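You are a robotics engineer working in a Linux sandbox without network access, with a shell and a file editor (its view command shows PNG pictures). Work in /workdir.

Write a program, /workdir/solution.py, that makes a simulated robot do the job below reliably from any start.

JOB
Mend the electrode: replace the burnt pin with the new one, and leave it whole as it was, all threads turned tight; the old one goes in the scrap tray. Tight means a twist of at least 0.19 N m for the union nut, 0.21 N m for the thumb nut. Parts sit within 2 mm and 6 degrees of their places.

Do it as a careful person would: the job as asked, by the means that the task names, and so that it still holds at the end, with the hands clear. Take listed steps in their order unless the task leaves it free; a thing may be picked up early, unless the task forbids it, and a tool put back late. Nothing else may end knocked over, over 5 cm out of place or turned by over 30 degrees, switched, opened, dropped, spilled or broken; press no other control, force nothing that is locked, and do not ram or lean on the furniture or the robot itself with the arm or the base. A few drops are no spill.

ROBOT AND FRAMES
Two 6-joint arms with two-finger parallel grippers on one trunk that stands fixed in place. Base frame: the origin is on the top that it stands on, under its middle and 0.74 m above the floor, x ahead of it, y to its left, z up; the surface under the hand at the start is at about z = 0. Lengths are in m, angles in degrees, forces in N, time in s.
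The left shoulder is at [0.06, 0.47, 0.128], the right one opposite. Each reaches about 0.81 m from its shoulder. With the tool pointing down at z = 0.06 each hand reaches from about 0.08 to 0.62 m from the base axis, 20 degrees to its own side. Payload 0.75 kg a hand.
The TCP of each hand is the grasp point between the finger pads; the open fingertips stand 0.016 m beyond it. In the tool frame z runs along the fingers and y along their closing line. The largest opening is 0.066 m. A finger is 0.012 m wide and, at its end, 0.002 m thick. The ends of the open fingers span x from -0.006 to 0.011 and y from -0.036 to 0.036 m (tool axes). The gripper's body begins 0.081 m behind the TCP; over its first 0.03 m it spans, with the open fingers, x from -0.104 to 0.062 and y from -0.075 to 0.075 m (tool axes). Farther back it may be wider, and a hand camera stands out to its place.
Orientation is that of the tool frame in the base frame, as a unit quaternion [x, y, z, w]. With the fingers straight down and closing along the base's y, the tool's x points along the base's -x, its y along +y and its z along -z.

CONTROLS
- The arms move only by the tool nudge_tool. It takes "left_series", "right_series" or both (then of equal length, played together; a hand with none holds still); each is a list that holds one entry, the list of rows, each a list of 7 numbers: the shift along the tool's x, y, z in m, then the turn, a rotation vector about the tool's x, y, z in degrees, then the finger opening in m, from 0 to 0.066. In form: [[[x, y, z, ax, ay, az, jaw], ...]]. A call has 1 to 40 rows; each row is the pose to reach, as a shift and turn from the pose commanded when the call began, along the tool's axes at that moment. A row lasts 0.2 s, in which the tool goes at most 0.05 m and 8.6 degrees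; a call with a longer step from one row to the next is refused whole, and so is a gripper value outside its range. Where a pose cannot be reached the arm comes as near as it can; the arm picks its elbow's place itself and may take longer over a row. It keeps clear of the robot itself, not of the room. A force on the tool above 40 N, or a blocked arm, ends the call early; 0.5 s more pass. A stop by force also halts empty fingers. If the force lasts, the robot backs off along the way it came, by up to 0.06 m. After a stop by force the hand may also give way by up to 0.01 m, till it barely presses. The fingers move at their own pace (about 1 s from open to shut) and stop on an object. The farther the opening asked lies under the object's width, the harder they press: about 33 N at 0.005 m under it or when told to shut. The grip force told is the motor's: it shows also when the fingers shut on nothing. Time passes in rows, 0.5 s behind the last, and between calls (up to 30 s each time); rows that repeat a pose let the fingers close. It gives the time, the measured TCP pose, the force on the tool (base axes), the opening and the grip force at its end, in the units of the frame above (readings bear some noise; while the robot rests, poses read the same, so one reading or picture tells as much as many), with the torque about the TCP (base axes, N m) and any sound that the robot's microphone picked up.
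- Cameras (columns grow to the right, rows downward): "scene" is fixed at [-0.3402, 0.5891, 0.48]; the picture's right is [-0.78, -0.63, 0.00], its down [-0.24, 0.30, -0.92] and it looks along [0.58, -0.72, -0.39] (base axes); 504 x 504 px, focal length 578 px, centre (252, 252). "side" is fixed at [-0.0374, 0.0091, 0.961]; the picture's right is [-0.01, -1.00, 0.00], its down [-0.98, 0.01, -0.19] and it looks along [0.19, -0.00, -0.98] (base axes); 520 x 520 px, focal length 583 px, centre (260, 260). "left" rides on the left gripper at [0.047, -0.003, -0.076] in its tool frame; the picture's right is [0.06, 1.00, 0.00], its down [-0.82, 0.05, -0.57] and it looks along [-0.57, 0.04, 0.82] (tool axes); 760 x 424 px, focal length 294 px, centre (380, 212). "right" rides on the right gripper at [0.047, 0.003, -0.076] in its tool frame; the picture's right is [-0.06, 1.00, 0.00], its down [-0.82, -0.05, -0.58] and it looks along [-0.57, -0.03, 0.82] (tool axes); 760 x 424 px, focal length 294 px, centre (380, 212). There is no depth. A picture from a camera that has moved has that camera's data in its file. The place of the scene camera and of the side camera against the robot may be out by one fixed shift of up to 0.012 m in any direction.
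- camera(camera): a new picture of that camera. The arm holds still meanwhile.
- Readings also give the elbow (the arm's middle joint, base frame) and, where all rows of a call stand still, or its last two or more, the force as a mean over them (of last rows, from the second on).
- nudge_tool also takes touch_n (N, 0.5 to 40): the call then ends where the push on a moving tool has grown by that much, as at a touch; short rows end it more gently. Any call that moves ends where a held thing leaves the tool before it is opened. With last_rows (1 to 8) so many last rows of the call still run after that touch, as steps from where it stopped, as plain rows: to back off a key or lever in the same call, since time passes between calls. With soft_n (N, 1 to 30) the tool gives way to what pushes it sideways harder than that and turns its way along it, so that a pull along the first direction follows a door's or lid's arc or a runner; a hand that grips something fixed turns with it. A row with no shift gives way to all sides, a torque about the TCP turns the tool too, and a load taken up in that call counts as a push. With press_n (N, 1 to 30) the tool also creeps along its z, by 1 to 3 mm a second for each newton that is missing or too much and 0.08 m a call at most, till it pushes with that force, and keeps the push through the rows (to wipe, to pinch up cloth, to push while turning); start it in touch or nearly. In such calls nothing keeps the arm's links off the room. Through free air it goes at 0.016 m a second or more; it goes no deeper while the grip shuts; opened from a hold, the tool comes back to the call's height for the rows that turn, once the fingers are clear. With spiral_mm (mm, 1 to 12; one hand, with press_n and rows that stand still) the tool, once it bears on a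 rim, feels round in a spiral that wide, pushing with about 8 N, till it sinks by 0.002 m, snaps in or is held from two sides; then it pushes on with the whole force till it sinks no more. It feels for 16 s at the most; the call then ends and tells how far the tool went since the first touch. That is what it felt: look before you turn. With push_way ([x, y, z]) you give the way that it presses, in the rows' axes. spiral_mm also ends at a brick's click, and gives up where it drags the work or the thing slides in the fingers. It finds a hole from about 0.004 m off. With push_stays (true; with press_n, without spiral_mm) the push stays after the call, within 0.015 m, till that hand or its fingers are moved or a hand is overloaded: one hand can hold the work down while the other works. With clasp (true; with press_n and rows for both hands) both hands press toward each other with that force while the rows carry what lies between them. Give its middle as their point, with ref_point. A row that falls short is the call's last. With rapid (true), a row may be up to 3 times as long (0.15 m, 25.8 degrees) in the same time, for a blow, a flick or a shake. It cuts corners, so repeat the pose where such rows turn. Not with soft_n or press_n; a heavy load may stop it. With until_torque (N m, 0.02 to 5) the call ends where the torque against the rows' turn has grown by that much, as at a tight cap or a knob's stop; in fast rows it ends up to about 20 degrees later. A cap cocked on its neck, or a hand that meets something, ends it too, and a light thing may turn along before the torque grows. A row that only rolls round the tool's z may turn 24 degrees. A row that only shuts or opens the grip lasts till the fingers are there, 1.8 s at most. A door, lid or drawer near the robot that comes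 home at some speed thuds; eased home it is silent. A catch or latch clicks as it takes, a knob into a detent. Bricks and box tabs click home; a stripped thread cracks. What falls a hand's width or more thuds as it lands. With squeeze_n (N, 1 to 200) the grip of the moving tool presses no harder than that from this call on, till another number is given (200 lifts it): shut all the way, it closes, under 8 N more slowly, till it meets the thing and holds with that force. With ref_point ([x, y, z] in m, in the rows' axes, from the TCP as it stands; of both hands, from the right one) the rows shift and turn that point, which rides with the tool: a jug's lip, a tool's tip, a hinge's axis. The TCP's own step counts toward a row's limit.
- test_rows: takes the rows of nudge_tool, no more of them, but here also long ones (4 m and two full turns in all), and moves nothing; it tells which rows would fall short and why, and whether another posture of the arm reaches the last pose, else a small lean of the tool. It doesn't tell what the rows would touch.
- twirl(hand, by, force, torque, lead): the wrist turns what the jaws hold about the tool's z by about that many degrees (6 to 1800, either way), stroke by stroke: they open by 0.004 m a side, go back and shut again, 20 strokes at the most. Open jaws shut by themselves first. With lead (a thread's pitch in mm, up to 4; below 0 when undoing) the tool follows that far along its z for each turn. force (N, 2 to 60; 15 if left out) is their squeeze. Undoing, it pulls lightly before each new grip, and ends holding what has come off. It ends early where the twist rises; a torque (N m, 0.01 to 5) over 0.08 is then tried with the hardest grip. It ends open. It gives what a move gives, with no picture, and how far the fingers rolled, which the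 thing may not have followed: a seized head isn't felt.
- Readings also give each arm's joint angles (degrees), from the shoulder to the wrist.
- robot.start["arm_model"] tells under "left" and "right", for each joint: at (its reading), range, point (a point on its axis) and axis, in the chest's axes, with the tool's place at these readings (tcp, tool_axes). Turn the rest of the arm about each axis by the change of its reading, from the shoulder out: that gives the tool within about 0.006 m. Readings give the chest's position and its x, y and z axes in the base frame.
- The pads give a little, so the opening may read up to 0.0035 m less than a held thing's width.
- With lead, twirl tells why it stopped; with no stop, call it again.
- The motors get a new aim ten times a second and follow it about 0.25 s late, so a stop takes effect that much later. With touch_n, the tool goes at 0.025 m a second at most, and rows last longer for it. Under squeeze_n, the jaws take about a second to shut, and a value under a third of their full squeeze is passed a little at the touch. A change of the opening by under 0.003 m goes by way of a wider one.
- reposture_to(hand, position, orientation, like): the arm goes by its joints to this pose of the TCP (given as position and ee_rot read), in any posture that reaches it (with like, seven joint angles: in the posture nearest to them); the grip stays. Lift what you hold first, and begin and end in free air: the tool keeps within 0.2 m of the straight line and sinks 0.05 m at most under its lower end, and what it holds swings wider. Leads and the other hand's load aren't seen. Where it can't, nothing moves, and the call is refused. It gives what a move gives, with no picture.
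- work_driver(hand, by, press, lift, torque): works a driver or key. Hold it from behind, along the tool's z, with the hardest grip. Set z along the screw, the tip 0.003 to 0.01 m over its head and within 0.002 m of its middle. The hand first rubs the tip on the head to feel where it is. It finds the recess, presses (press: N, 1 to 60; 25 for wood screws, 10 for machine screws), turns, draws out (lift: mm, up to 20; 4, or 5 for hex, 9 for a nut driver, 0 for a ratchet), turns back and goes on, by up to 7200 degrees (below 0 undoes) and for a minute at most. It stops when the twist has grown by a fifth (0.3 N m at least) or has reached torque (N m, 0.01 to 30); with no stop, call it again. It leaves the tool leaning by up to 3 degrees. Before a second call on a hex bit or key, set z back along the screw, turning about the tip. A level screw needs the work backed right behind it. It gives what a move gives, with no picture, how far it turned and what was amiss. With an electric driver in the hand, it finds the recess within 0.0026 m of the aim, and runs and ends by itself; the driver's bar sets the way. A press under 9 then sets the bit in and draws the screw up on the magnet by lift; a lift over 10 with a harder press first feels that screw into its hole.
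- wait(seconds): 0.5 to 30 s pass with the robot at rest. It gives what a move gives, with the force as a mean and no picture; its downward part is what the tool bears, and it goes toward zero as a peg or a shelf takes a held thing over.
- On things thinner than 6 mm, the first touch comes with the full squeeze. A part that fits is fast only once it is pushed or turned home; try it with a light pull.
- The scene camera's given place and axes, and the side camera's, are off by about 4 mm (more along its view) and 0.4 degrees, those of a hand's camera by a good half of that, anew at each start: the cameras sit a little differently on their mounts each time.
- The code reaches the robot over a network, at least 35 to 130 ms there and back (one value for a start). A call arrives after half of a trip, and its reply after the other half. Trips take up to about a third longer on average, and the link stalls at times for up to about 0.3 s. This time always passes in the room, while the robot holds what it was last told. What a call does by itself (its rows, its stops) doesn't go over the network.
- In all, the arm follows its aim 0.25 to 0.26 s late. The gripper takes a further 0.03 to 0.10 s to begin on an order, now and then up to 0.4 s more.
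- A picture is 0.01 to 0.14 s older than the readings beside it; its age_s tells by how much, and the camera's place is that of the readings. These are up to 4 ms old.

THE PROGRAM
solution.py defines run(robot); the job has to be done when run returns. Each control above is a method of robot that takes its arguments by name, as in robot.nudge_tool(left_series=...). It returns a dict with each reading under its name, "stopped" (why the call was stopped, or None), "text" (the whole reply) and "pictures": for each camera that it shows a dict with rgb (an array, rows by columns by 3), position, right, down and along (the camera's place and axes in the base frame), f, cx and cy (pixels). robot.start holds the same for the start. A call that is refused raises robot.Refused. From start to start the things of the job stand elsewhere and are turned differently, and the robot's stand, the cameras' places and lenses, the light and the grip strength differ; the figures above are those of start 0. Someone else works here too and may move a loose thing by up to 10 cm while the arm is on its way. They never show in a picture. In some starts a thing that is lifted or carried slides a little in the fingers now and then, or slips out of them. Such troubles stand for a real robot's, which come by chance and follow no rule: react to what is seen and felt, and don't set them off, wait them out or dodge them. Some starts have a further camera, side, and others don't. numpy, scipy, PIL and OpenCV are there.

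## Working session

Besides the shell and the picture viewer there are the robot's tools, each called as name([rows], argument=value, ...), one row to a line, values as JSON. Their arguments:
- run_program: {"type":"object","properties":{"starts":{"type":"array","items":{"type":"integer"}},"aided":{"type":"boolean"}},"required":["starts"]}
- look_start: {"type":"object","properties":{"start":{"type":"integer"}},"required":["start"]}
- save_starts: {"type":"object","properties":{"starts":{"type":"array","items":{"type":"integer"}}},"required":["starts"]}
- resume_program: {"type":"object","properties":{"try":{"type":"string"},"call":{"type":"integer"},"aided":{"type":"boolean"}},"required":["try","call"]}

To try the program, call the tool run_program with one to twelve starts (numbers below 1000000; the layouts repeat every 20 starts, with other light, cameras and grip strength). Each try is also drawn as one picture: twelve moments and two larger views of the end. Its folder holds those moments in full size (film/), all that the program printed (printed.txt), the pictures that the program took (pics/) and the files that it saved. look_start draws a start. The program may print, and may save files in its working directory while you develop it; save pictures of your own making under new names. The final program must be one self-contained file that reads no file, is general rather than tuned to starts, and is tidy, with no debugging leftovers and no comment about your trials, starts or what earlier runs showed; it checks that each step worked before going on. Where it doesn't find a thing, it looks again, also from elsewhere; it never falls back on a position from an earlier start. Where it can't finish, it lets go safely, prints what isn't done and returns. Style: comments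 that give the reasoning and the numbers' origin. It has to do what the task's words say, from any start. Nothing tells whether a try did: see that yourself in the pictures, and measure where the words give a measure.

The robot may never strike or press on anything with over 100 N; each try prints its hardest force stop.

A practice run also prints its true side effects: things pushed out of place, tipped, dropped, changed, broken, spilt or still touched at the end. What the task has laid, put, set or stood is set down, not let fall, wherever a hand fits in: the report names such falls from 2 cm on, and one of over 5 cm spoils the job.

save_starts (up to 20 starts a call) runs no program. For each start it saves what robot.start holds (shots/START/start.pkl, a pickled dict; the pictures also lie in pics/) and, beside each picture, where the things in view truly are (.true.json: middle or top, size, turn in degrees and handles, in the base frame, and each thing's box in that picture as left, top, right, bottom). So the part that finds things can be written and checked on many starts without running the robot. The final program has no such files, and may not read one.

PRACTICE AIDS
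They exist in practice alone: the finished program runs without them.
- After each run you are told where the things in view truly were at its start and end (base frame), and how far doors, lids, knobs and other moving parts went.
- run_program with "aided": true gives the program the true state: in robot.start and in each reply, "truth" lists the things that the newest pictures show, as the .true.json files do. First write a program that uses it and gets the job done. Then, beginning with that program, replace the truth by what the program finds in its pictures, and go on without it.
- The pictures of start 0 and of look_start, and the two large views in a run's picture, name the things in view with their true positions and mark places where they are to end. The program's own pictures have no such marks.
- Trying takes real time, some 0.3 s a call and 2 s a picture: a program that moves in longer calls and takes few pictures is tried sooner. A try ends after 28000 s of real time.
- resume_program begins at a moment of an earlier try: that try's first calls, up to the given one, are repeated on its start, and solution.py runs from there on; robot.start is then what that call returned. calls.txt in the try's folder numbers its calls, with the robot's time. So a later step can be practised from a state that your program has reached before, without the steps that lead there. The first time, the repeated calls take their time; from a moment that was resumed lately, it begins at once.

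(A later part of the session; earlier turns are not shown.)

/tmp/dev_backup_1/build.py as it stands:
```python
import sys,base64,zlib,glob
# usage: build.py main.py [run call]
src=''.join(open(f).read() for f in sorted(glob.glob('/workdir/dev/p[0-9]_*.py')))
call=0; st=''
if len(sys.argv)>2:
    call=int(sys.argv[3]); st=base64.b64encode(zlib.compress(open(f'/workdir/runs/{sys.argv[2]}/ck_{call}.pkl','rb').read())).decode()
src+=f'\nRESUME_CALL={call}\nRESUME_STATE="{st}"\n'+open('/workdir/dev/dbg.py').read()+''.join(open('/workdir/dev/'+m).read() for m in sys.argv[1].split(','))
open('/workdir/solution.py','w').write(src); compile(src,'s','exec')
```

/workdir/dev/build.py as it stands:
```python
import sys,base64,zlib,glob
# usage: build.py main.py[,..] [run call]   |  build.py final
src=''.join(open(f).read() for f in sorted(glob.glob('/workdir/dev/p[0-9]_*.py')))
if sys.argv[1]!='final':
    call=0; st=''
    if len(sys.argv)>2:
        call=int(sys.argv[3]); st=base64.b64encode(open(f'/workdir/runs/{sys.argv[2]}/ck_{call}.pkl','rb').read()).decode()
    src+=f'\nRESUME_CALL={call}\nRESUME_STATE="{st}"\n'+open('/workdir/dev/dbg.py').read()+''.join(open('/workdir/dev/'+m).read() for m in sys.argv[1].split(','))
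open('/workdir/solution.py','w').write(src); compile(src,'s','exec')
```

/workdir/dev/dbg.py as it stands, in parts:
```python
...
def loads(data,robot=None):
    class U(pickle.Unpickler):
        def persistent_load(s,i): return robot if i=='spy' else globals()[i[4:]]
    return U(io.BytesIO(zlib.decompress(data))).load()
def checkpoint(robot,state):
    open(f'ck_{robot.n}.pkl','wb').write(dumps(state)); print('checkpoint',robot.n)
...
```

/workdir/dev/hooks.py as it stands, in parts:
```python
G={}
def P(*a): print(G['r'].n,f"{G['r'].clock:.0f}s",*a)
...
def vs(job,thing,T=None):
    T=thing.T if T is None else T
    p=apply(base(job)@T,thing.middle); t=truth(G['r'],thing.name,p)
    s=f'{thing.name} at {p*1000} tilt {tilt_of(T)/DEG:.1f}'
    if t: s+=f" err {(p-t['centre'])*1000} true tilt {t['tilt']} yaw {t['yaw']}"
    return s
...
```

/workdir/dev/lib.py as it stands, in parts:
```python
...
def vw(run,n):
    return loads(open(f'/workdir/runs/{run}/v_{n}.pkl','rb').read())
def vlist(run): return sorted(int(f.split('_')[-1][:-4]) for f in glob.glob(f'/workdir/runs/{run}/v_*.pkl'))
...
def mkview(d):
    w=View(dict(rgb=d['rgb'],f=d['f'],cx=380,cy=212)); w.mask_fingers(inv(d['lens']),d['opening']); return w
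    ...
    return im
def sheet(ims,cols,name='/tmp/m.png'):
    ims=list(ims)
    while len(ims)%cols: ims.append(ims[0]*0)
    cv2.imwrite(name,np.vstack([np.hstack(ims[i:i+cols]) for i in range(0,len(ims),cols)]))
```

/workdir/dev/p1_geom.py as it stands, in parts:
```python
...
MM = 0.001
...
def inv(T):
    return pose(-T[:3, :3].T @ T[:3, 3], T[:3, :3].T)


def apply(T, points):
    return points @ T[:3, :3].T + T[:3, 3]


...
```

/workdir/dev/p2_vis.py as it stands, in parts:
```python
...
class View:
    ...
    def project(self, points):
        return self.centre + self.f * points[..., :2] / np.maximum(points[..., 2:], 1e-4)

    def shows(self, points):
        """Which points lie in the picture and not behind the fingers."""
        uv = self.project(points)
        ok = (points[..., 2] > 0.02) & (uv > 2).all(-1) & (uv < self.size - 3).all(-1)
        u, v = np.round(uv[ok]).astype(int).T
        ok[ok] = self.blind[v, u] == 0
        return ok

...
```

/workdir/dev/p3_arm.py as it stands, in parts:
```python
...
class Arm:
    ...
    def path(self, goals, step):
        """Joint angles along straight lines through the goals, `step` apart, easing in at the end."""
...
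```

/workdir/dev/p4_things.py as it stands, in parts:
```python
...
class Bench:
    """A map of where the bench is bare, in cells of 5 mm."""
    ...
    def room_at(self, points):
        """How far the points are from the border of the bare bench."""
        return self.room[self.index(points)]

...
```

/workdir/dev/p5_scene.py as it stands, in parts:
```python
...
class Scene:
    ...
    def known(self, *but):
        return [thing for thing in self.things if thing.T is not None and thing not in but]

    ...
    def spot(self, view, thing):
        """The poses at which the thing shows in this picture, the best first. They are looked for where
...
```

```bash
cd /workdir; awk '$2>520 && $2<680' runs/020_start113/calls.txt | grep camera | tr '\n' ';'; ls runs/020_start113/pics/*.png | sed 's/.*\///' | tr '\n' ' ' | cut -c1-1800
```

```text
212 527.7 s camera;214 532.6 s camera;216 535.1 s camera;218 538.0 s camera;220 542.9 s camera;222 548.3 s camera;224 554.2 s camera;227 564.2 s camera;229 568.6 s camera;232 578.7 s camera;234 583.7 s camera;236 589.4 s camera;238 594.4 s camera;240 599.9 s camera;242 603.8 s camera;244 608.8 s camera;246 613.9 s camera;248 619.0 s camera;250 623.8 s camera;252 629.1 s camera;254 634.1 s camera;256 640.0 s camera;258 644.5 s camera;260 649.5 s camera;262 654.4 s camera;264 656.2 s camera;266 661.5 s camera;268 665.9 s camera;270 670.9 s camera;000_left.png 000_right.png 000_scene.png 000_side.png 005_left.png 008_left.png 010_left.png 014_right.png 017_right.png 019_right.png 023_left.png 026_left.png 028_left.png 031_left.png 074_left.png 082_left.png 086_right.png 088_right.png 091_right.png 093_right.png 127_right.png 135_right.png 137_right.png 143_right.png 150_right.png 152_right.png 176_right.png 178_right.png 185_right.png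 188_right.png 200_right.png 202_right.png 211_right.png 214_right.png 223_right.png 226_right.png 233_right.png 237_left.png 239_left.png 245_left.png 252_left.png 254_left.png 256_left.png 258_left.png 260_left.png 263_left.png 265_left.png 268_right.png 270_right.png 274_left.png 276_left.png 278_left.png 280_left.png 282_left.png 284_left.png 286_left.png 289_left.png 291_left.png 293_left.png 295_left.png 297_left.png 299_left.png 301_left.png 304_left.png 306_left.png 308_left.png 310_left.png 312_left.png 314_left.png 325_left.png 335_left.png 338_right.png 348_right.png 358_right.png 361_right.png 366_right.png 376_right.png 378_right.png 386_right.png 416_right.png 419_right.png 426_right.png 437_right.png 439_right.png 445_right.png 483_right.png 486_left.png 494_left.png 528_left.png 530_left.png 533_left.png 535_left.png 537_left.png 539_left.png 541_left.png 543_left.png 545_left.png 547_left.png 549_left.png 551_left.png 553_left.png 555_left.png 557_left.png 560_left.png 562_left.png 564_left.png 566_left.png 568_left.png 570_left.png 572_left.png 574_left.png 576_left.png 578_left.png 580_left.png 582_left.png 584_left.png 587_left.png 589_left.png 592_right.png 595_left.png 597_left.png 599_left.png 601_left.png 604_left.png 606_left.png 608_left.png 610_left.png 612_left.png 614_left.png 617_left.png 619_left.png 621_left.png 623_left.png 625_left.png 627_left.png 6
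```

```bash
cd /workdir; cat > dev/pp.py <<'E'
import sys,glob,cv2,numpy as np
# pp.py run cols scale n1 n2 ... (program's own pictures)
run=sys.argv[1]; sc=float(sys.argv[3]); ims=[]; cols=int(sys.argv[2])
for n in sys.argv[4:]:
    f=glob.glob(f'/workdir/runs/{run}/pics/{int(n):03d}_*.png')[0]
    im=cv2.resize(cv2.imread(f),None,fx=sc,fy=sc,interpolation=cv2.INTER_AREA); cv2.putText(im,f.split('/')[-1][:-4],(3,14),0,.5,(0,255,255)); ims.append(im)
while len(ims)%cols: ims.append(ims[0]*0)
cv2.imwrite('/tmp/m.png',np.vstack([np.hstack(ims[i:i+cols]) for i in range(0,len(ims),cols)]))
E
python3 dev/pp.py 020_start113 3 0.55 14 17 19 254 256 258 260 263 265 268 270 274
```

```text
(no output)
```

View /tmp/m.png

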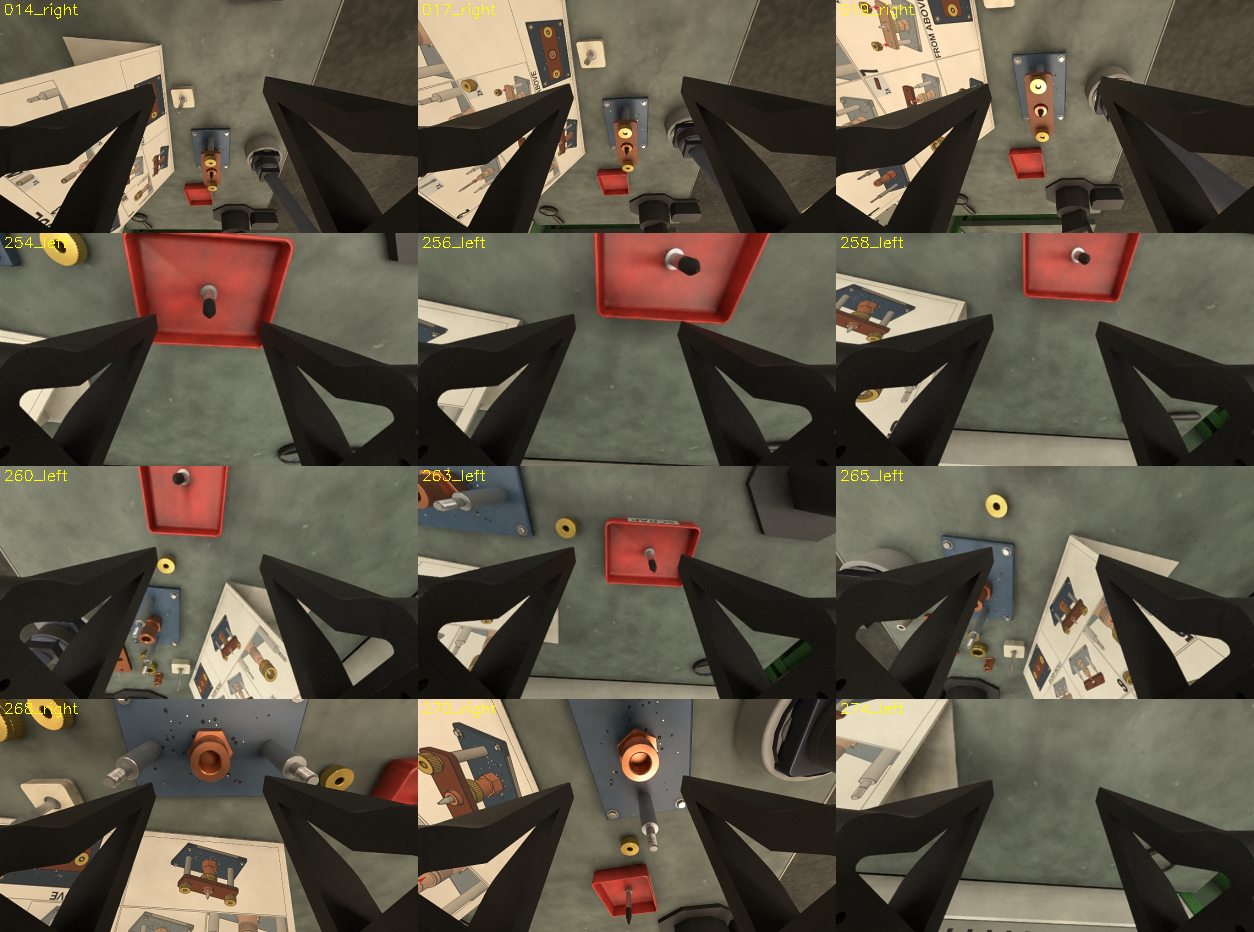

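```bash
cd /workdir; cp solution.py /workdir/dev/final_v1.txt; cat > dev/t_survey.py <<'E'
def main(robot,job,first):
    checkpoint(robot,(job,0,G.get('jig')))
    P('DONE',vs(job,job.tray)[-60:],vs(job,job.new_pin)[-60:])
E
python3 dev/build.py hooks.py,t_survey.py
```

```text
(no output)
```

run_program(starts=[113,33,11,16,18,19], aided=true)

```text
start 113: the program ran to its end; ended at 32 s after 15 calls; force stops 0; side effects: none; picture: runs/021_start113/film.png
truly, at the start (base frame, m): new pin middle [0.21, -0.19, 0.037], turned -90.0 degrees; copper electrode face middle [0.15, 0.0, 0.074], turned -90.0 degrees; spatter guard middle [0.15, 0.0, 0.077], turned -90.0 degrees; union nut middle [0.15, 0.0, 0.061], turned -90.0 degrees; thumb nut middle [0.15, 0.058, 0.091], turned -90.0 degrees; thumb nut middle [0.15, -0.058, 0.091], turned -90.0 degrees; burnt pin middle [0.15, 0.0, 0.073], turned -90.0 degrees; scrap tray top [0.21, 0.26, 0.004], turned -87.0 degrees; leaflet middle [0.358, -0.111, 0.133], turned -97.0 degrees; scrap tray middle [0.21, 0.26, 0.014], turned -87.0 degrees
truly, at the end (base frame, m): new pin middle [0.21, -0.19, 0.037], turned -90.0 degrees; copper electrode face middle [0.15, 0.0, 0.074], turned -90.0 degrees; spatter guard middle [0.15, 0.0, 0.077], turned -90.0 degrees; union nut middle [0.15, 0.0, 0.061], turned -90.0 degrees; thumb nut middle [0.15, 0.058, 0.091], turned -90.0 degrees; thumb nut middle [0.15, -0.058, 0.091], turned -90.0 degrees; burnt pin middle [0.15, 0.0, 0.073], turned -90.0 degrees; scrap tray top [0.21, 0.26, 0.004], turned -87.0 degrees; scrap tray middle [0.21, 0.26, 0.014], turned -87.0 degrees; leaflet middle [0.358, -0.111, 0.133], turned -97.0 degrees
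0 retries; 0 searches; checkpoint 15 | 15 32s DONE    13.7] tilt 0.0 err [-0.1  3.  -0.3] true tilt 0 yaw -87.0 8.7   3 | real 49 cpu 11

start 33: the program ran to its end; ended at 32 s after 15 calls; force stops 0; side effects: none; picture: runs/021_start33/film.png
truly, at the start (base frame, m): new pin middle [0.21, -0.19, 0.037], turned -90.0 degrees; copper electrode face middle [0.15, 0.0, 0.074], turned -90.0 degrees; spatter guard middle [0.15, 0.0, 0.077], turned -90.0 degrees; union nut middle [0.15, 0.0, 0.061], turned -90.0 degrees; thumb nut middle [0.15, 0.058, 0.091], turned -90.0 degrees; thumb nut middle [0.15, -0.058, 0.091], turned -90.0 degrees; burnt pin middle [0.15, 0.0, 0.073], turned -90.0 degrees; scrap tray top [0.21, 0.26, 0.004], turned -87.0 degrees; leaflet middle [0.358, -0.111, 0.133], turned -97.0 degrees; scrap tray middle [0.21, 0.26, 0.014], turned -87.0 degrees
truly, at the end (base frame, m): new pin middle [0.21, -0.19, 0.037], turned -90.0 degrees; copper electrode face middle [0.15, 0.0, 0.074], turned -90.0 degrees; spatter guard middle [0.15, 0.0, 0.077], turned -90.0 degrees; union nut middle [0.15, 0.0, 0.061], turned -90.0 degrees; thumb nut middle [0.15, 0.058, 0.091], turned -90.0 degrees; thumb nut middle [0.15, -0.058, 0.091], turned -90.0 degrees; burnt pin middle [0.15, 0.0, 0.073], turned -90.0 degrees; scrap tray top [0.21, 0.26, 0.004], turned -87.0 degrees; scrap tray middle [0.21, 0.26, 0.014], turned -87.0 degrees; leaflet middle [0.358, -0.111, 0.133], turned -97.0 degrees
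0 retries; 0 searches; checkpoint 15 | 15 32s DONE 3  13.7] tilt 0.0 err [-0.1  3.3 -0.3] true tilt 0 yaw -87.0 37. ] t | real 47 cpu 10

start 11: the program ran to its end; ended at 31 s after 15 calls; force stops 0; side effects: none; picture: runs/021_start11/film.png
truly, at the start (base frame, m): new pin middle [0.21, -0.19, 0.037], turned -90.0 degrees; copper electrode face middle [0.15, 0.0, 0.074], turned -90.0 degrees; spatter guard middle [0.15, 0.0, 0.077], turned -90.0 degrees; union nut middle [0.15, 0.0, 0.061], turned -90.0 degrees; thumb nut middle [0.15, 0.058, 0.091], turned -90.0 degrees; thumb nut middle [0.15, -0.058, 0.091], turned -90.0 degrees; burnt pin middle [0.15, 0.0, 0.073], turned -90.0 degrees; scrap tray top [0.21, 0.26, 0.004], turned -87.0 degrees; leaflet middle [0.42, 0.102, 0.133], turned -95.0 degrees; scrap tray middle [0.21, 0.26, 0.014], turned -87.0 degrees
truly, at the end (base frame, m): new pin middle [0.21, -0.19, 0.037], turned -90.0 degrees; copper electrode face middle [0.15, 0.0, 0.074], turned -90.0 degrees; spatter guard middle [0.15, 0.0, 0.077], turned -90.0 degrees; union nut middle [0.15, 0.0, 0.061], turned -90.0 degrees; thumb nut middle [0.15, 0.058, 0.091], turned -90.0 degrees; thumb nut middle [0.15, -0.058, 0.091], turned -90.0 degrees; burnt pin middle [0.15, 0.0, 0.073], turned -90.0 degrees; scrap tray top [0.21, 0.26, 0.004], turned -87.0 degrees; scrap tray middle [0.21, 0.26, 0.014], turned -87.0 degrees; leaflet middle [0.42, 0.102, 0.133], turned -95.0 degrees
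0 retries; 0 searches; checkpoint 15 | 15 31s DONE 2  13.8] tilt 0.0 err [-0.1  3.2 -0.3] true tilt 0 yaw -87.0    37.  | real 40 cpu 9

start 16: the program ran to its end; ended at 31 s after 15 calls; force stops 0; side effects: none; picture: runs/021_start16/film.png
truly, at the start (base frame, m): new pin middle [0.21, -0.19, 0.037], turned -90.0 degrees; copper electrode face middle [0.15, 0.0, 0.074], turned -90.0 degrees; spatter guard middle [0.15, 0.0, 0.077], turned -90.0 degrees; union nut middle [0.15, 0.0, 0.061], turned -90.0 degrees; thumb nut middle [0.15, 0.058, 0.091], turned -90.0 degrees; thumb nut middle [0.15, -0.058, 0.091], turned -90.0 degrees; burnt pin middle [0.15, 0.0, 0.073], turned -90.0 degrees; scrap tray top [0.21, 0.26, 0.004], turned -87.0 degrees; leaflet middle [0.429, -0.023, 0.133], turned -80.0 degrees; scrap tray middle [0.21, 0.26, 0.014], turned -87.0 degrees
truly, at the end (base frame, m): new pin middle [0.21, -0.19, 0.037], turned -90.0 degrees; copper electrode face middle [0.15, 0.0, 0.074], turned -90.0 degrees; spatter guard middle [0.15, 0.0, 0.077], turned -90.0 degrees; union nut middle [0.15, 0.0, 0.061], turned -90.0 degrees; thumb nut middle [0.15, 0.058, 0.091], turned -90.0 degrees; thumb nut middle [0.15, -0.058, 0.091], turned -90.0 degrees; burnt pin middle [0.15, 0.0, 0.073], turned -90.0 degrees; scrap tray top [0.21, 0.26, 0.004], turned -87.0 degrees; scrap tray middle [0.21, 0.26, 0.014], turned -87.0 degrees; leaflet middle [0.429, -0.023, 0.133], turned -80.0 degrees
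0 retries; 0 searches; checkpoint 15 | 15 31s DONE 6  13.7] tilt 0.0 err [-0.5  3.6 -0.3] true tilt 0 yaw -87.0    37.  | real 48 cpu 11

start 18: the program ran to its end; ended at 32 s after 15 calls; force stops 0; side effects: none; picture: runs/021_start18/film.png
truly, at the start (base frame, m): new pin middle [0.21, -0.19, 0.037], turned -90.0 degrees; copper electrode face middle [0.15, 0.0, 0.074], turned -90.0 degrees; spatter guard middle [0.15, 0.0, 0.077], turned -90.0 degrees; union nut middle [0.15, 0.0, 0.061], turned -90.0 degrees; thumb nut middle [0.15, 0.058, 0.091], turned -90.0 degrees; thumb nut middle [0.15, -0.058, 0.091], turned -90.0 degrees; burnt pin middle [0.15, 0.0, 0.073], turned -90.0 degrees; scrap tray top [0.21, 0.26, 0.004], turned -87.0 degrees; leaflet middle [0.44, -0.052, 0.133], turned -74.0 degrees; scrap tray middle [0.21, 0.26, 0.014], turned -87.0 degrees
truly, at the end (base frame, m): new pin middle [0.21, -0.19, 0.037], turned -90.0 degrees; copper electrode face middle [0.15, 0.0, 0.074], turned -90.0 degrees; spatter guard middle [0.15, 0.0, 0.077], turned -90.0 degrees; union nut middle [0.15, 0.0, 0.061], turned -90.0 degrees; thumb nut middle [0.15, 0.058, 0.091], turned -90.0 degrees; thumb nut middle [0.15, -0.058, 0.091], turned -90.0 degrees; burnt pin middle [0.15, 0.0, 0.073], turned -90.0 degrees; scrap tray top [0.21, 0.26, 0.004], turned -87.0 degrees; scrap tray middle [0.21, 0.26, 0.014], turned -87.0 degrees; leaflet middle [0.44, -0.052, 0.133], turned -74.0 degrees
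0 retries; 0 searches; checkpoint 15 | 15 32s DONE 5  13.8] tilt 0.0 err [ 0.   3.5 -0.3] true tilt 0 yaw -87.0    37.  | real 41 cpu 9

start 19: the program ran to its end; ended at 32 s after 15 calls; force stops 0; side effects: none; picture: runs/021_start19/film.png
truly, at the start (base frame, m): new pin middle [0.21, -0.19, 0.037], turned -90.0 degrees; copper electrode face middle [0.15, 0.0, 0.074], turned -90.0 degrees; spatter guard middle [0.15, 0.0, 0.077], turned -90.0 degrees; union nut middle [0.15, 0.0, 0.061], turned -90.0 degrees; thumb nut middle [0.15, 0.058, 0.091], turned -90.0 degrees; thumb nut middle [0.15, -0.058, 0.091], turned -90.0 degrees; burnt pin middle [0.15, 0.0, 0.073], turned -90.0 degrees; scrap tray top [0.21, 0.26, 0.004], turned -87.0 degrees; leaflet middle [0.485, 0.033, 0.133], turned -102.0 degrees; scrap tray middle [0.21, 0.26, 0.014], turned -87.0 degrees
truly, at the end (base frame, m): new pin middle [0.21, -0.19, 0.037], turned -90.0 degrees; copper electrode face middle [0.15, 0.0, 0.074], turned -90.0 degrees; spatter guard middle [0.15, 0.0, 0.077], turned -90.0 degrees; union nut middle [0.15, 0.0, 0.061], turned -90.0 degrees; thumb nut middle [0.15, 0.058, 0.091], turned -90.0 degrees; thumb nut middle [0.15, -0.058, 0.091], turned -90.0 degrees; burnt pin middle [0.15, 0.0, 0.073], turned -90.0 degrees; scrap tray top [0.21, 0.26, 0.004], turned -87.0 degrees; scrap tray middle [0.21, 0.26, 0.014], turned -87.0 degrees; leaflet middle [0.485, 0.033, 0.133], turned -102.0 degrees
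0 retries; 0 searches; checkpoint 15 | 15 32s DONE 1  13.8] tilt 0.0 err [-0.5  3.1 -0.3] true tilt 0 yaw -87.0    37.  | real 49 cpu 10
```

```bash
cd /workdir; grep -h surveyed runs/021_*/dev.txt | cut -c1-260; cat > /tmp/a.py <<'E'
import sys; sys.path.insert(0,'/workdir/dev')
from lib import *
for run in ('021_start113','021_start33'):
    job,_,_=loads(open(f'/workdir/runs/{run}/ck_15.pkl','rb').read())
    views=[]
    for n in vlist(run):
        d=vw(run,n); w=mkview(d); w.arm=[a for a in job.arms if a.name==d['arm']][0]; w.q=d['q']; w.n=n; views.append(w)
    print(job.holder.T[:3,3])
    job.holder.T=None; job.new_pin.T=None
    job.bench=Bench(views,job.jig,job.known())
    cv2.imwrite('/tmp/b.png',cv2.resize((job.bench.room>0).astype(np.uint8)*255,None,fx=2,fy=2,interpolation=0))
    for w in views:
        print(w.n,[(apply(f.T,job.holder.middle).round(3)*1000,round(f.share,2),f.count) for f in job.spot(w,job.holder)])
    a=np.arange(16) * np.pi / 8
    print(job.holder.size,(job.bench.room_at(np.array([.21,-.19]) + (job.holder.size+.02) * np.c_[np.cos(a), np.sin(a)]) > 0).mean(), job.jig.T[:3,3])
E
python3 /tmp/a.py
```

```text
15 31s surveyed scrap tray at [209.9 263.2  13.8] tilt 0.0 err [-0.1  3.2 -0.3] true tilt 0 yaw -87.0 new pin at [ 211.1 -190.9   37. ] tilt 0.0 err [ 1.1 -0.9  0. ] true tilt 0 yaw -90.0
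15 32s surveyed scrap tray at [209.9 263.   13.7] tilt 0.0 err [-0.1  3.  -0.3] true tilt 0 yaw -87.0 new pin at [ 211.6 -188.7   37. ] tilt 0.0 err [1.6 1.3 0. ] true tilt 0 yaw -90.0
15 31s surveyed scrap tray at [209.5 263.6  13.7] tilt 0.0 err [-0.5  3.6 -0.3] true tilt 0 yaw -87.0 new pin at [ 212.  -190.4   37. ] tilt 0.0 err [ 2.  -0.4 -0. ] true tilt 0 yaw -90.0
15 32s surveyed scrap tray at [210.  263.5  13.8] tilt 0.0 err [ 0.   3.5 -0.3] true tilt 0 yaw -87.0 new pin at [ 211.3 -191.7   37. ] tilt 0.0 err [ 1.3 -1.7  0. ] true tilt 0 yaw -90.0
15 32s surveyed scrap tray at [209.5 263.1  13.8] tilt 0.0 err [-0.5  3.1 -0.3] true tilt 0 yaw -87.0 new pin at [ 211.3 -191.    37. ] tilt 0.0 err [ 1.3 -1.   0. ] true tilt 0 yaw -90.0
15 32s surveyed scrap tray at [209.9 263.3  13.7] tilt 0.0 err [-0.1  3.3 -0.3] true tilt 0 yaw -87.0 new pin at [188.8 221.4  37. ] tilt 0.0 err [-21.2 411.4   0. ] true tilt 0 yaw -90.0
[ 0.2 -0.2  0. ]
4 []
6 []
8 [(array([201., 201.,   8.]), np.float64(0.66), 39), (array([253., 201.,   8.]), np.float64(0.63), 42)]
11 [(array([ 201., -210.,    8.]), np.float64(0.75), 85)]
13 []
15 [(array([147., -80.,   8.]), np.float64(0.61), 56)]
0.03624913792078373 0.75 [ 0.1 -0.   0. ]
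[0.2 0.2 0. ]
4 []
6 []
8 [(array([198., 201.,   8.]), np.float64(0.67), 42), (array([252., 201.,   7.]), np.float64(0.64), 42)]
11 [(array([ 25., -21.,   7.]), np.float64(0.55), 28)]
13 [(array([149., -72.,   8.]), np.float64(0.52), 41)]
15 [(array([145., -80.,   7.]), np.float64(0.51), 56)]
0.03624913792078373 0.75 [ 0.1 -0.   0. ]
```

View /tmp/b.png

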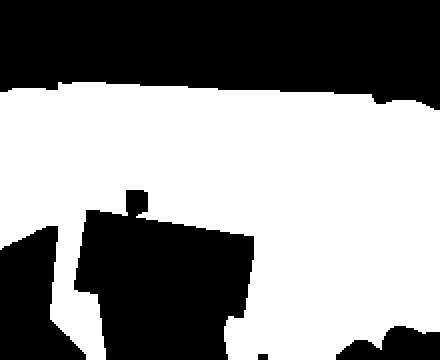

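```bash
cd /workdir; grep -h -B6 -A6 "left the tool" runs/018_start5/dev.txt runs/018_start9/dev.txt | cut -c1-200; for r in 119 118; do ls runs/020_start$r/pics/*.png | sed 's/.*\///;s/.png//;s/_left/L/;s/_right/R/' | tr '\n' ' '; echo; done
```

```text
111 286s measure True 0.79 135 thumb nut at [181.6 139.4   9.4] tilt 0.4 err [-0.4 -0.6  0.4] true tilt 0 yaw 43.0 moved [-0.3  0.3 -0.3]
checkpoint 111
111 286s ===== 2 lay_aside spatter guard
113 293s sight left 0.83 183 [ 0.  -0.2 -0.1]
113 293s measure True 0.82 255 spatter guard at [150.   -0.1  77.2] tilt 0.4 err [ 0.  -0.1  0.2] true tilt 0 yaw 90.0 moved [ 0.  -0.1  0.4]
117 301s closed left spatter guard 49.1 yaw -91 lean 0 belly [ 2.7 -0.  10.4]
118 STOPPED stopped in row 10 (left hand): the held thing left the tool; the commanded pose is now the
the spatter guard slipped out of the left hand; trying again
120 308s SEARCH spatter guard at [150.   -0.4 116.7] tilt 0.2 err [ 0.  -0.4 39.7] true tilt 0 yaw 90.0
122 313s sight left 0.27 377 [0. 0. 0.]
124 317s sight left 0.43 300 [0. 0. 0.]
124 317s inspect True [150.    0.   76.8] spatter guard at [149.6   0.   77. ] tilt 0.3 err [-0.4  0.  -0. ] true tilt 0 yaw 90.0
126 322s sight left 0.83 183 [-0.1 -0.1 -0.1]
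--
269 632s sight right 0.75 405 [-0. -0. -0.]
269 632s seated True 0.77 193 electrode face at [149.9   1.   74.4] tilt 0.9 err [-0.1  0.   0.4] true tilt 0 yaw -90.0
checkpoint 269
269 632s ===== 10 install union nut
271 636s measure True 0.76 274 union nut at [  53.5 -104.     8.9] tilt 0.3 err [-0.5  0.  -0.1] true tilt 0 yaw 32.0 moved [-0.   0.2 -0.3]
275 644s closed right union nut 41.4 yaw -30 lean 0 belly [ 4.   0.  10.3]
277 STOPPED stopped in row 8 (right hand): the held thing left the tool; the commanded pose is now the
the union nut slipped out of the right hand; trying again
279 653s SEARCH union nut at [ 89.7 -46.6  81.4] tilt 0.5 err [35.7 52.4 72.4] true tilt 0 yaw 48.0
285 664s inspect True [ 53.2 -99.6   8.4] union nut at [ 54.  -98.6   8.7] tilt 0.6 err [-0.   0.4 -0.3] true tilt 0 yaw 48.0
287 672s measure True 0.76 275 union nut at [ 53.9 -98.6   9.1] tilt 0.6 err [-0.1  0.4  0.1] true tilt 0 yaw 48.0 moved [-0.  -0.   0.3]
290 680s closed right union nut 40.3 yaw -30 lean 0 belly [ 3.  -0.  10.6]
293 686s sight right 0.75 397 [0. 0. 0.]
000L 000R 000_scene 000_side 005L 008L 010L 014R 017R 019R 023L 026L 028L 031L 073L 080L 084R 087R 089R 091R 127R 134R 136R 146L 149L 152R 163R 170L 174R 200R 202R 209R 211R 221R 223R 228R 230R 237R 239R 245R 249L 251L 259L 266L 268L 271R 279R 286R 288R 297R 305R 307R 316R 327R 329R 336R 361R 365L 373L 382L 394L 398R 406R 447R 450L 460L 492L 494L 496L 
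000L 000R 000_scene 000_side 005L 008L 010L 014R 017R 019R 023L 026L 028L 031L 073L 081L 085R 087R 090R 092R 130R 138R 140R 152R 161R 164R 196R 198R 207R 209R 223R 225R 231R 233R 240R 242R 247R 251L 253L 259L 267L 269L 272R 279R 291R 293R 301R 310R 312R 318R 328R 330R 339R 372R 374R 382R 384R 386R 388R 390R 395R 407R 409R 417R 459R 462L 469L 504L 506L 508L 
```

```bash
cd /workdir; sed -n 128,150p runs/020_start118/calls.txt | tr '\n' ';'; cat > /tmp/a.py <<'E'
import sys; sys.path.insert(0,'/workdir/dev')
from lib import *
import collections
res=collections.defaultdict(list)
for run in ('018_start1','018_start5','018_start9','018_start2','018_start12'):
    for n in vlist(run):
        d=vw(run,n)
        w=None
        for name,T in d['things']:
            if name.endswith('pin') and T is not None:
                p=apply(inv(d['camera'])@T,np.array([[0,0,z*MM] for z in (50,54,58,61)]))
                if np.linalg.norm(p[0])>0.2 or p[0,2]<0.03: continue
                w=w or mkview(d)
                if not w.shows(p).all(): continue
                u,v=w.project(p).round().astype(int).T
                g=w.rgb.mean(2)
                res[name].append((np.median(g[v,u])/np.median(g[w.blind==0]),run[4:],n,int(np.median(g[v,u]))))
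for k,v in res.items():
    v.sort(); print(k,len(v),np.percentile([x[0] for x in v],[0,5,25,50,75,95,100]).round(2).tolist()); print([(round(float(a),2),b,c,e) for a,b,c,e in (v[:8] if k[0]=='n' else v[-8:])])
E
python3 /tmp/a.py; python3 dev/pp.py 020_start118 2 0.8 136 146 149 152
```

```text
128 343.0 s nudge_tool;129 345.4 s nudge_tool;130 345.5 s camera;131 350.9 s nudge_tool;132 351.0 s camera;133 355.1 s nudge_tool;134 356.5 s nudge_tool;135 358.1 s nudge_tool;136 359.6 s nudge_tool;137 360.9 s nudge_tool;138 362.4 s nudge_tool;139 364.5 s nudge_tool;140 365.9 s nudge_tool;141 369.9 s nudge_tool;142 374.0 s nudge_tool;143 378.1 s nudge_tool;144 382.1 s nudge_tool;145 386.1 s nudge_tool;146 389.4 s nudge_tool;147 392.8 s nudge_tool;148 396.0 s nudge_tool;149 397.4 s nudge_tool;150 398.8 s nudge_tool;burnt pin 88 [0.14, 0.17, 0.19, 0.26, 0.31, 0.47, 0.75]
[(0.37, 'start12', 149, 32), (0.44, 'start1', 163, 41), (0.47, 'start1', 184, 47), (0.48, 'start5', 190, 54), (0.69, 'start2', 165, 58), (0.69, 'start9', 169, 68), (0.71, 'start2', 143, 68), (0.75, 'start9', 149, 72)]
new pin 79 [0.28, 0.49, 0.66, 0.71, 0.85, 0.95, 1.41]
[(0.28, 'start1', 295, 25), (0.42, 'start5', 299, 42), (0.42, 'start5', 284, 46), (0.46, 'start12', 292, 42), (0.5, 'start1', 272, 47), (0.55, 'start12', 275, 48), (0.6, 'start1', 253, 57), (0.6, 'start5', 394, 69)]Traceback (most recent call last):
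  File "/workdir/dev/pp.py", line 5, in <module>
    f=glob.glob(f'/workdir/runs/{run}/pics/{int(n):03d}_*.png')[0]
      ~~~~~~~~~~~~~~~~~~~~~~~~~~~~~~~~~~~~~~~~~~~~~~~~~~~~~~~~~^^^
IndexError: list index out of range
```

View /tmp/m.png

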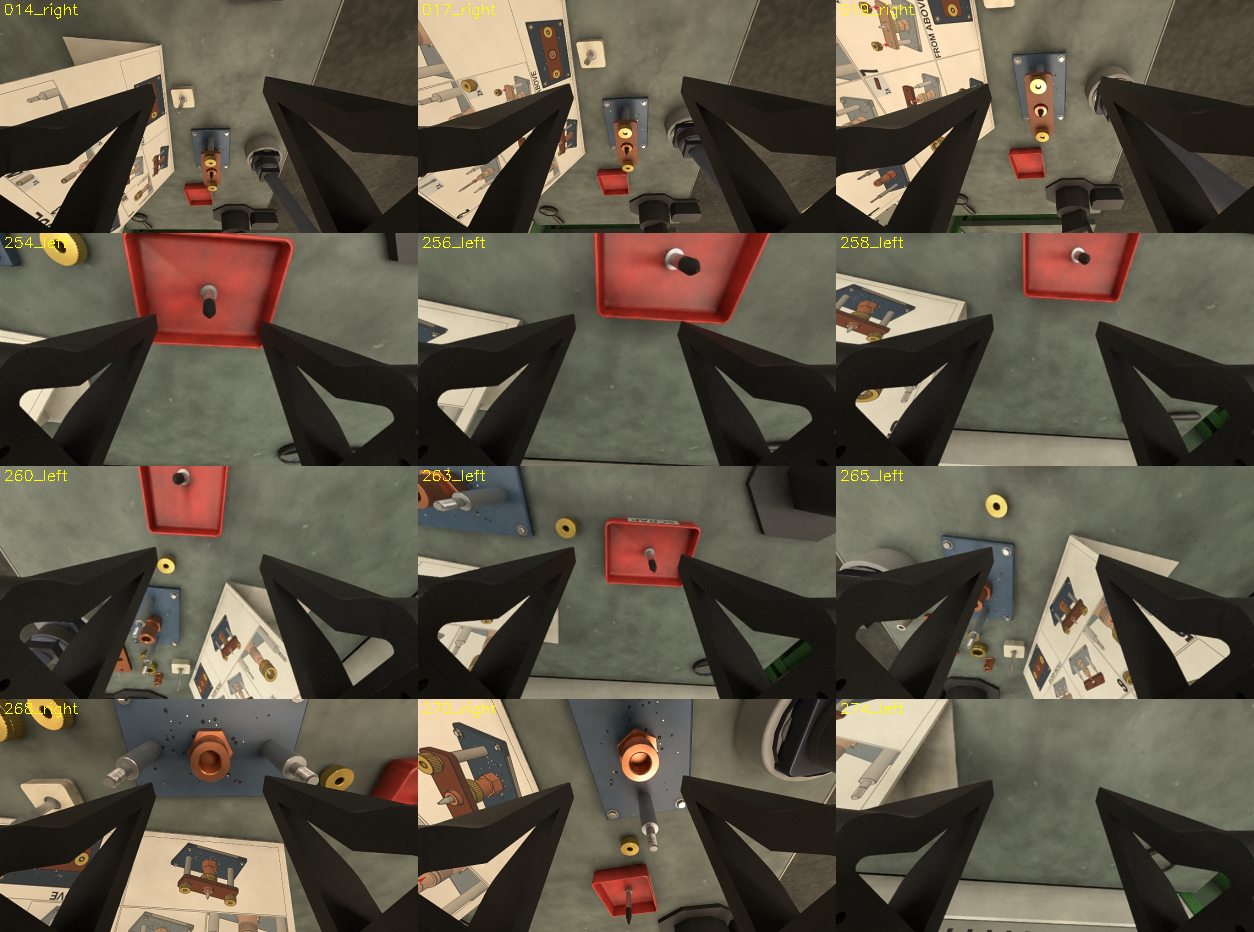

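```bash
cd /workdir; python3 dev/pp.py 020_start118 3 0.55 161 164 372 374 382 384 386 390 395; sed -n 318,345p runs/020_start118/calls.txt | tr '\n' ';'
```

```text
318 746.9 s nudge_tool;319 748.3 s nudge_tool;320 749.7 s nudge_tool;321 751.1 s nudge_tool;322 752.5 s nudge_tool;323 753.7 s nudge_tool;324 756.1 s nudge_tool;325 761.2 s nudge_tool;326 761.3 s camera;327 766.3 s nudge_tool;328 766.4 s camera;329 773.5 s nudge_tool;330 776.0 s nudge_tool;331 778.8 s nudge_tool;332 781.4 s nudge_tool;333 787.8 s nudge_tool;334 789.6 s nudge_tool;335 789.7 s camera;336 794.8 s nudge_tool;337 794.9 s camera;338 798.1 s nudge_tool;339 798.1 s camera;340 802.2 s nudge_tool;341 802.4 s camera;342 805.6 s nudge_tool;343 805.7 s camera;344 809.4 s nudge_tool;345 811.1 s nudge_tool;
```

View /tmp/m.png

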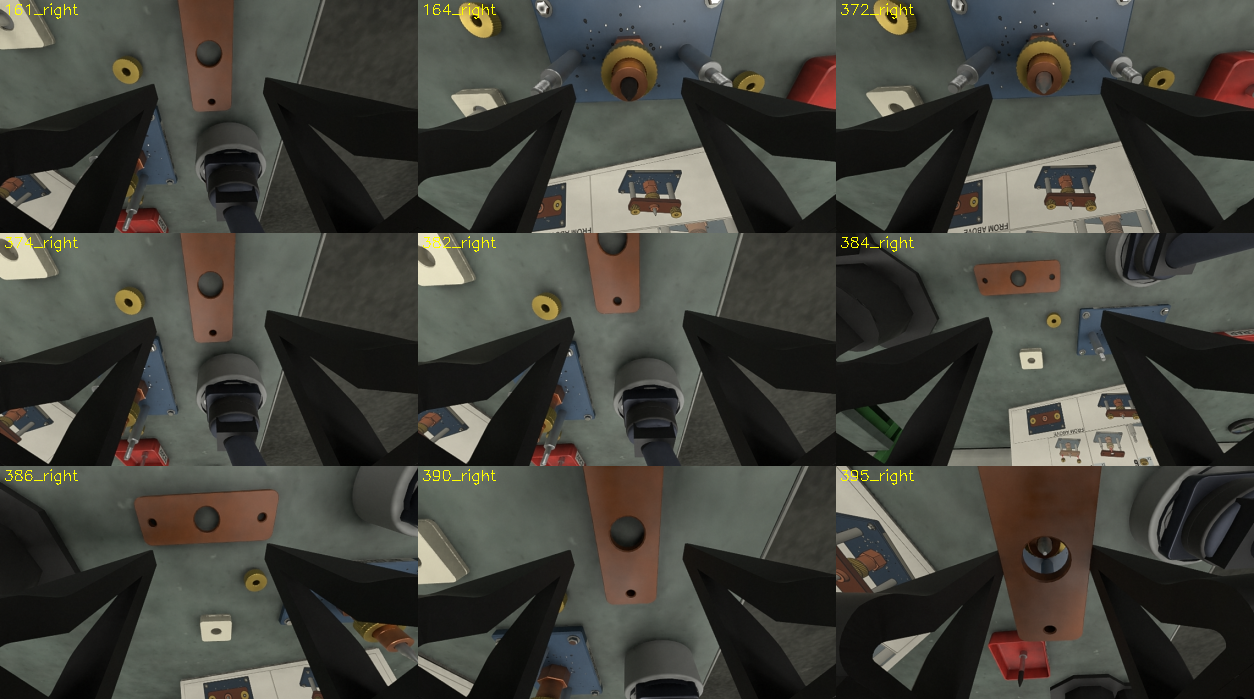

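```bash
cd /workdir; grep -h -B3 "does not reach" runs/019_start3/dev.txt | head -8 | cut -c1-170;  grep -h -B3 "does not reach" runs/019_start15/dev.txt | head -8 | cut -c1-170; grep -E "STAND|stood|closed|STOPPED|again|DROP|inspect" runs/019_start10/dev.txt | cut -c1-170 | tail -32; grep -h " hold " runs/018_*/dev.txt | awk '{print $4}' | sort -n | awk '{a[NR]=$1} END{print NR,a[1],a[2],a[3],a[4],a[int(NR/10)],a[int(NR/2)]}'
```

```text
64 170s inspect True [108.9 141.6   9.1] thumb nut at [109.6 141.3  10.7] tilt 178.3 err [-0.4 -0.7  1.7] true tilt 180 yaw 159.0
66 174s measure True 0.74 188 thumb nut at [109.9 141.7  10.8] tilt 178.6 err [-0.1 -0.3  1.8] true tilt 180 yaw 159.0 moved [0.4 0.4 0.1]
66 174s STAND_UP thumb nut at [109.9 141.7  10.8] tilt 178.6 err [-0.1 -0.3  1.8] true tilt 180 yaw 159.0
the left arm does not reach [0.1 0.1 0.1]; trying again
69 182s measure True 0.75 188 thumb nut at [109.8 141.4  10.6] tilt 178.7 err [-0.2 -0.6  1.6] true tilt 180 yaw 159.0 moved [-0.1 -0.2 -0.2]
69 182s STAND_UP thumb nut at [109.8 141.4  10.6] tilt 178.7 err [-0.2 -0.6  1.6] true tilt 180 yaw 159.0
the left arm does not reach [0.1 0.1 0.1]; trying again
72 190s measure True 0.75 187 thumb nut at [109.7 141.3  10.6] tilt 178.5 err [-0.3 -0.7  1.6] true tilt 180 yaw 159.0 moved [-0.  -0.1 -0.1]
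67 182s inspect True [293.3  46.2   8.6] thumb nut at [293.   46.5   9.2] tilt 178.3 err [-0.   0.5  0.2] true tilt 180 yaw 4.0
69 185s measure True 0.76 191 thumb nut at [293.1  46.5   9.5] tilt 178.2 err [0.1 0.5 0.5] true tilt 180 yaw 4.0 moved [0.1 0.1 0.3]
69 185s STAND_UP thumb nut at [293.1  46.5   9.5] tilt 178.2 err [0.1 0.5 0.5] true tilt 180 yaw 4.0
the left arm does not reach [0.3 0.  0.1]; trying again
72 192s measure True 0.75 189 thumb nut at [293.3  46.7   9.6] tilt 178.3 err [0.3 0.7 0.6] true tilt 180 yaw 4.0 moved [0.2 0.2 0.2]
72 192s STAND_UP thumb nut at [293.3  46.7   9.6] tilt 178.3 err [0.3 0.7 0.6] true tilt 180 yaw 4.0
the left arm does not reach [0.3 0.  0.1]; trying again
75 199s measure True 0.74 189 thumb nut at [293.   46.7   9.7] tilt 178.4 err [0.  0.7 0.7] true tilt 180 yaw 4.0 moved [-0.2 -0.   0.1]
48 141s closed left thumb nut 26.6 yaw 0 lean 0 belly [2.3 0.  6.9]
51 150s DROP thumb nut at [165.5  80.6 117.6] tilt 0.7 err [0.5 0.6 0.6] true tilt 1 yaw -158.0
dropped thumb nut; trying again
60 167s inspect True [214.3 143.6  13.5] thumb nut at [213.6 143.2  15.1] tilt 89.5 err [-0.4  1.2  1.1] true tilt 90 yaw 155.0
62 170s STAND_UP thumb nut at [213.7 143.1  15.2] tilt 89.2 err [-0.3  1.1  1.2] true tilt 90 yaw 155.0
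65 183s closed left thumb nut 27.0 yaw 65 lean 5 belly [ 3.1  0.  11.2]
71 202s stood thumb nut at [208.5 145.5  11.4] tilt 50.7 err [-14.5   3.5   2.4] true tilt 0 yaw 11.0
79 221s inspect True [222.2 142.8   8.8] thumb nut at [221.9 142.5   9.6] tilt 0.8 err [-1.1  0.5  0.6] true tilt 0 yaw 11.0
87 238s closed left thumb nut 26.4 yaw 0 lean 0 belly [ 3.5 -0.   6.6]
129 350s closed right thumb nut 26.4 yaw 1 lean 0 belly [3.2 0.  7.9]
132 357s DROP thumb nut at [146.  -66.6 119.6] tilt 0.8 err [1.  0.4 0.6] true tilt 1 yaw -163.0
dropped thumb nut; trying again
139 370s inspect False [150. -58.  91.] 
167 449s inspect True [ -21.8 -319.    11.6] thumb nut at [ -22.2 -316.1   15.1] tilt 46.8 err [-3.2  1.9  2.1] true tilt 48 yaw -62.0
169 452s STAND_UP thumb nut at [ -22.  -316.    15.1] tilt 46.7 err [-3.   2.   2.1] true tilt 48 yaw -62.0
175 467s closed right thumb nut 27.0 yaw 7 lean 15 belly [ 3.   0.  10.5]
180 STOPPED stopped in row 6 (right hand): the force on the tool changed by as much as was asked; the 
181 STOPPED stopped in row 2 (right hand): the force on the tool changed by as much as was asked; the 
183 483s stood thumb nut at [ -21.8 -314.4    9.9] tilt 0.3 err [-2.8  2.6  0.9] true tilt 0 yaw 0.0
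184 STOPPED stopped in row 17 (right hand): the arm was blocked (arm near the robot's body); the comma
the right arm was stopped on its way: stopped in row 17 (right hand): the arm was blocked (arm near the robot's body); the commanded pose is now the measured one; trying 
the fingers do not get down to the thumb nut; trying again
the fingers do not get down to the thumb nut; trying again
88 0.63 0.64 0.64 0.64 0.69 0.77
```

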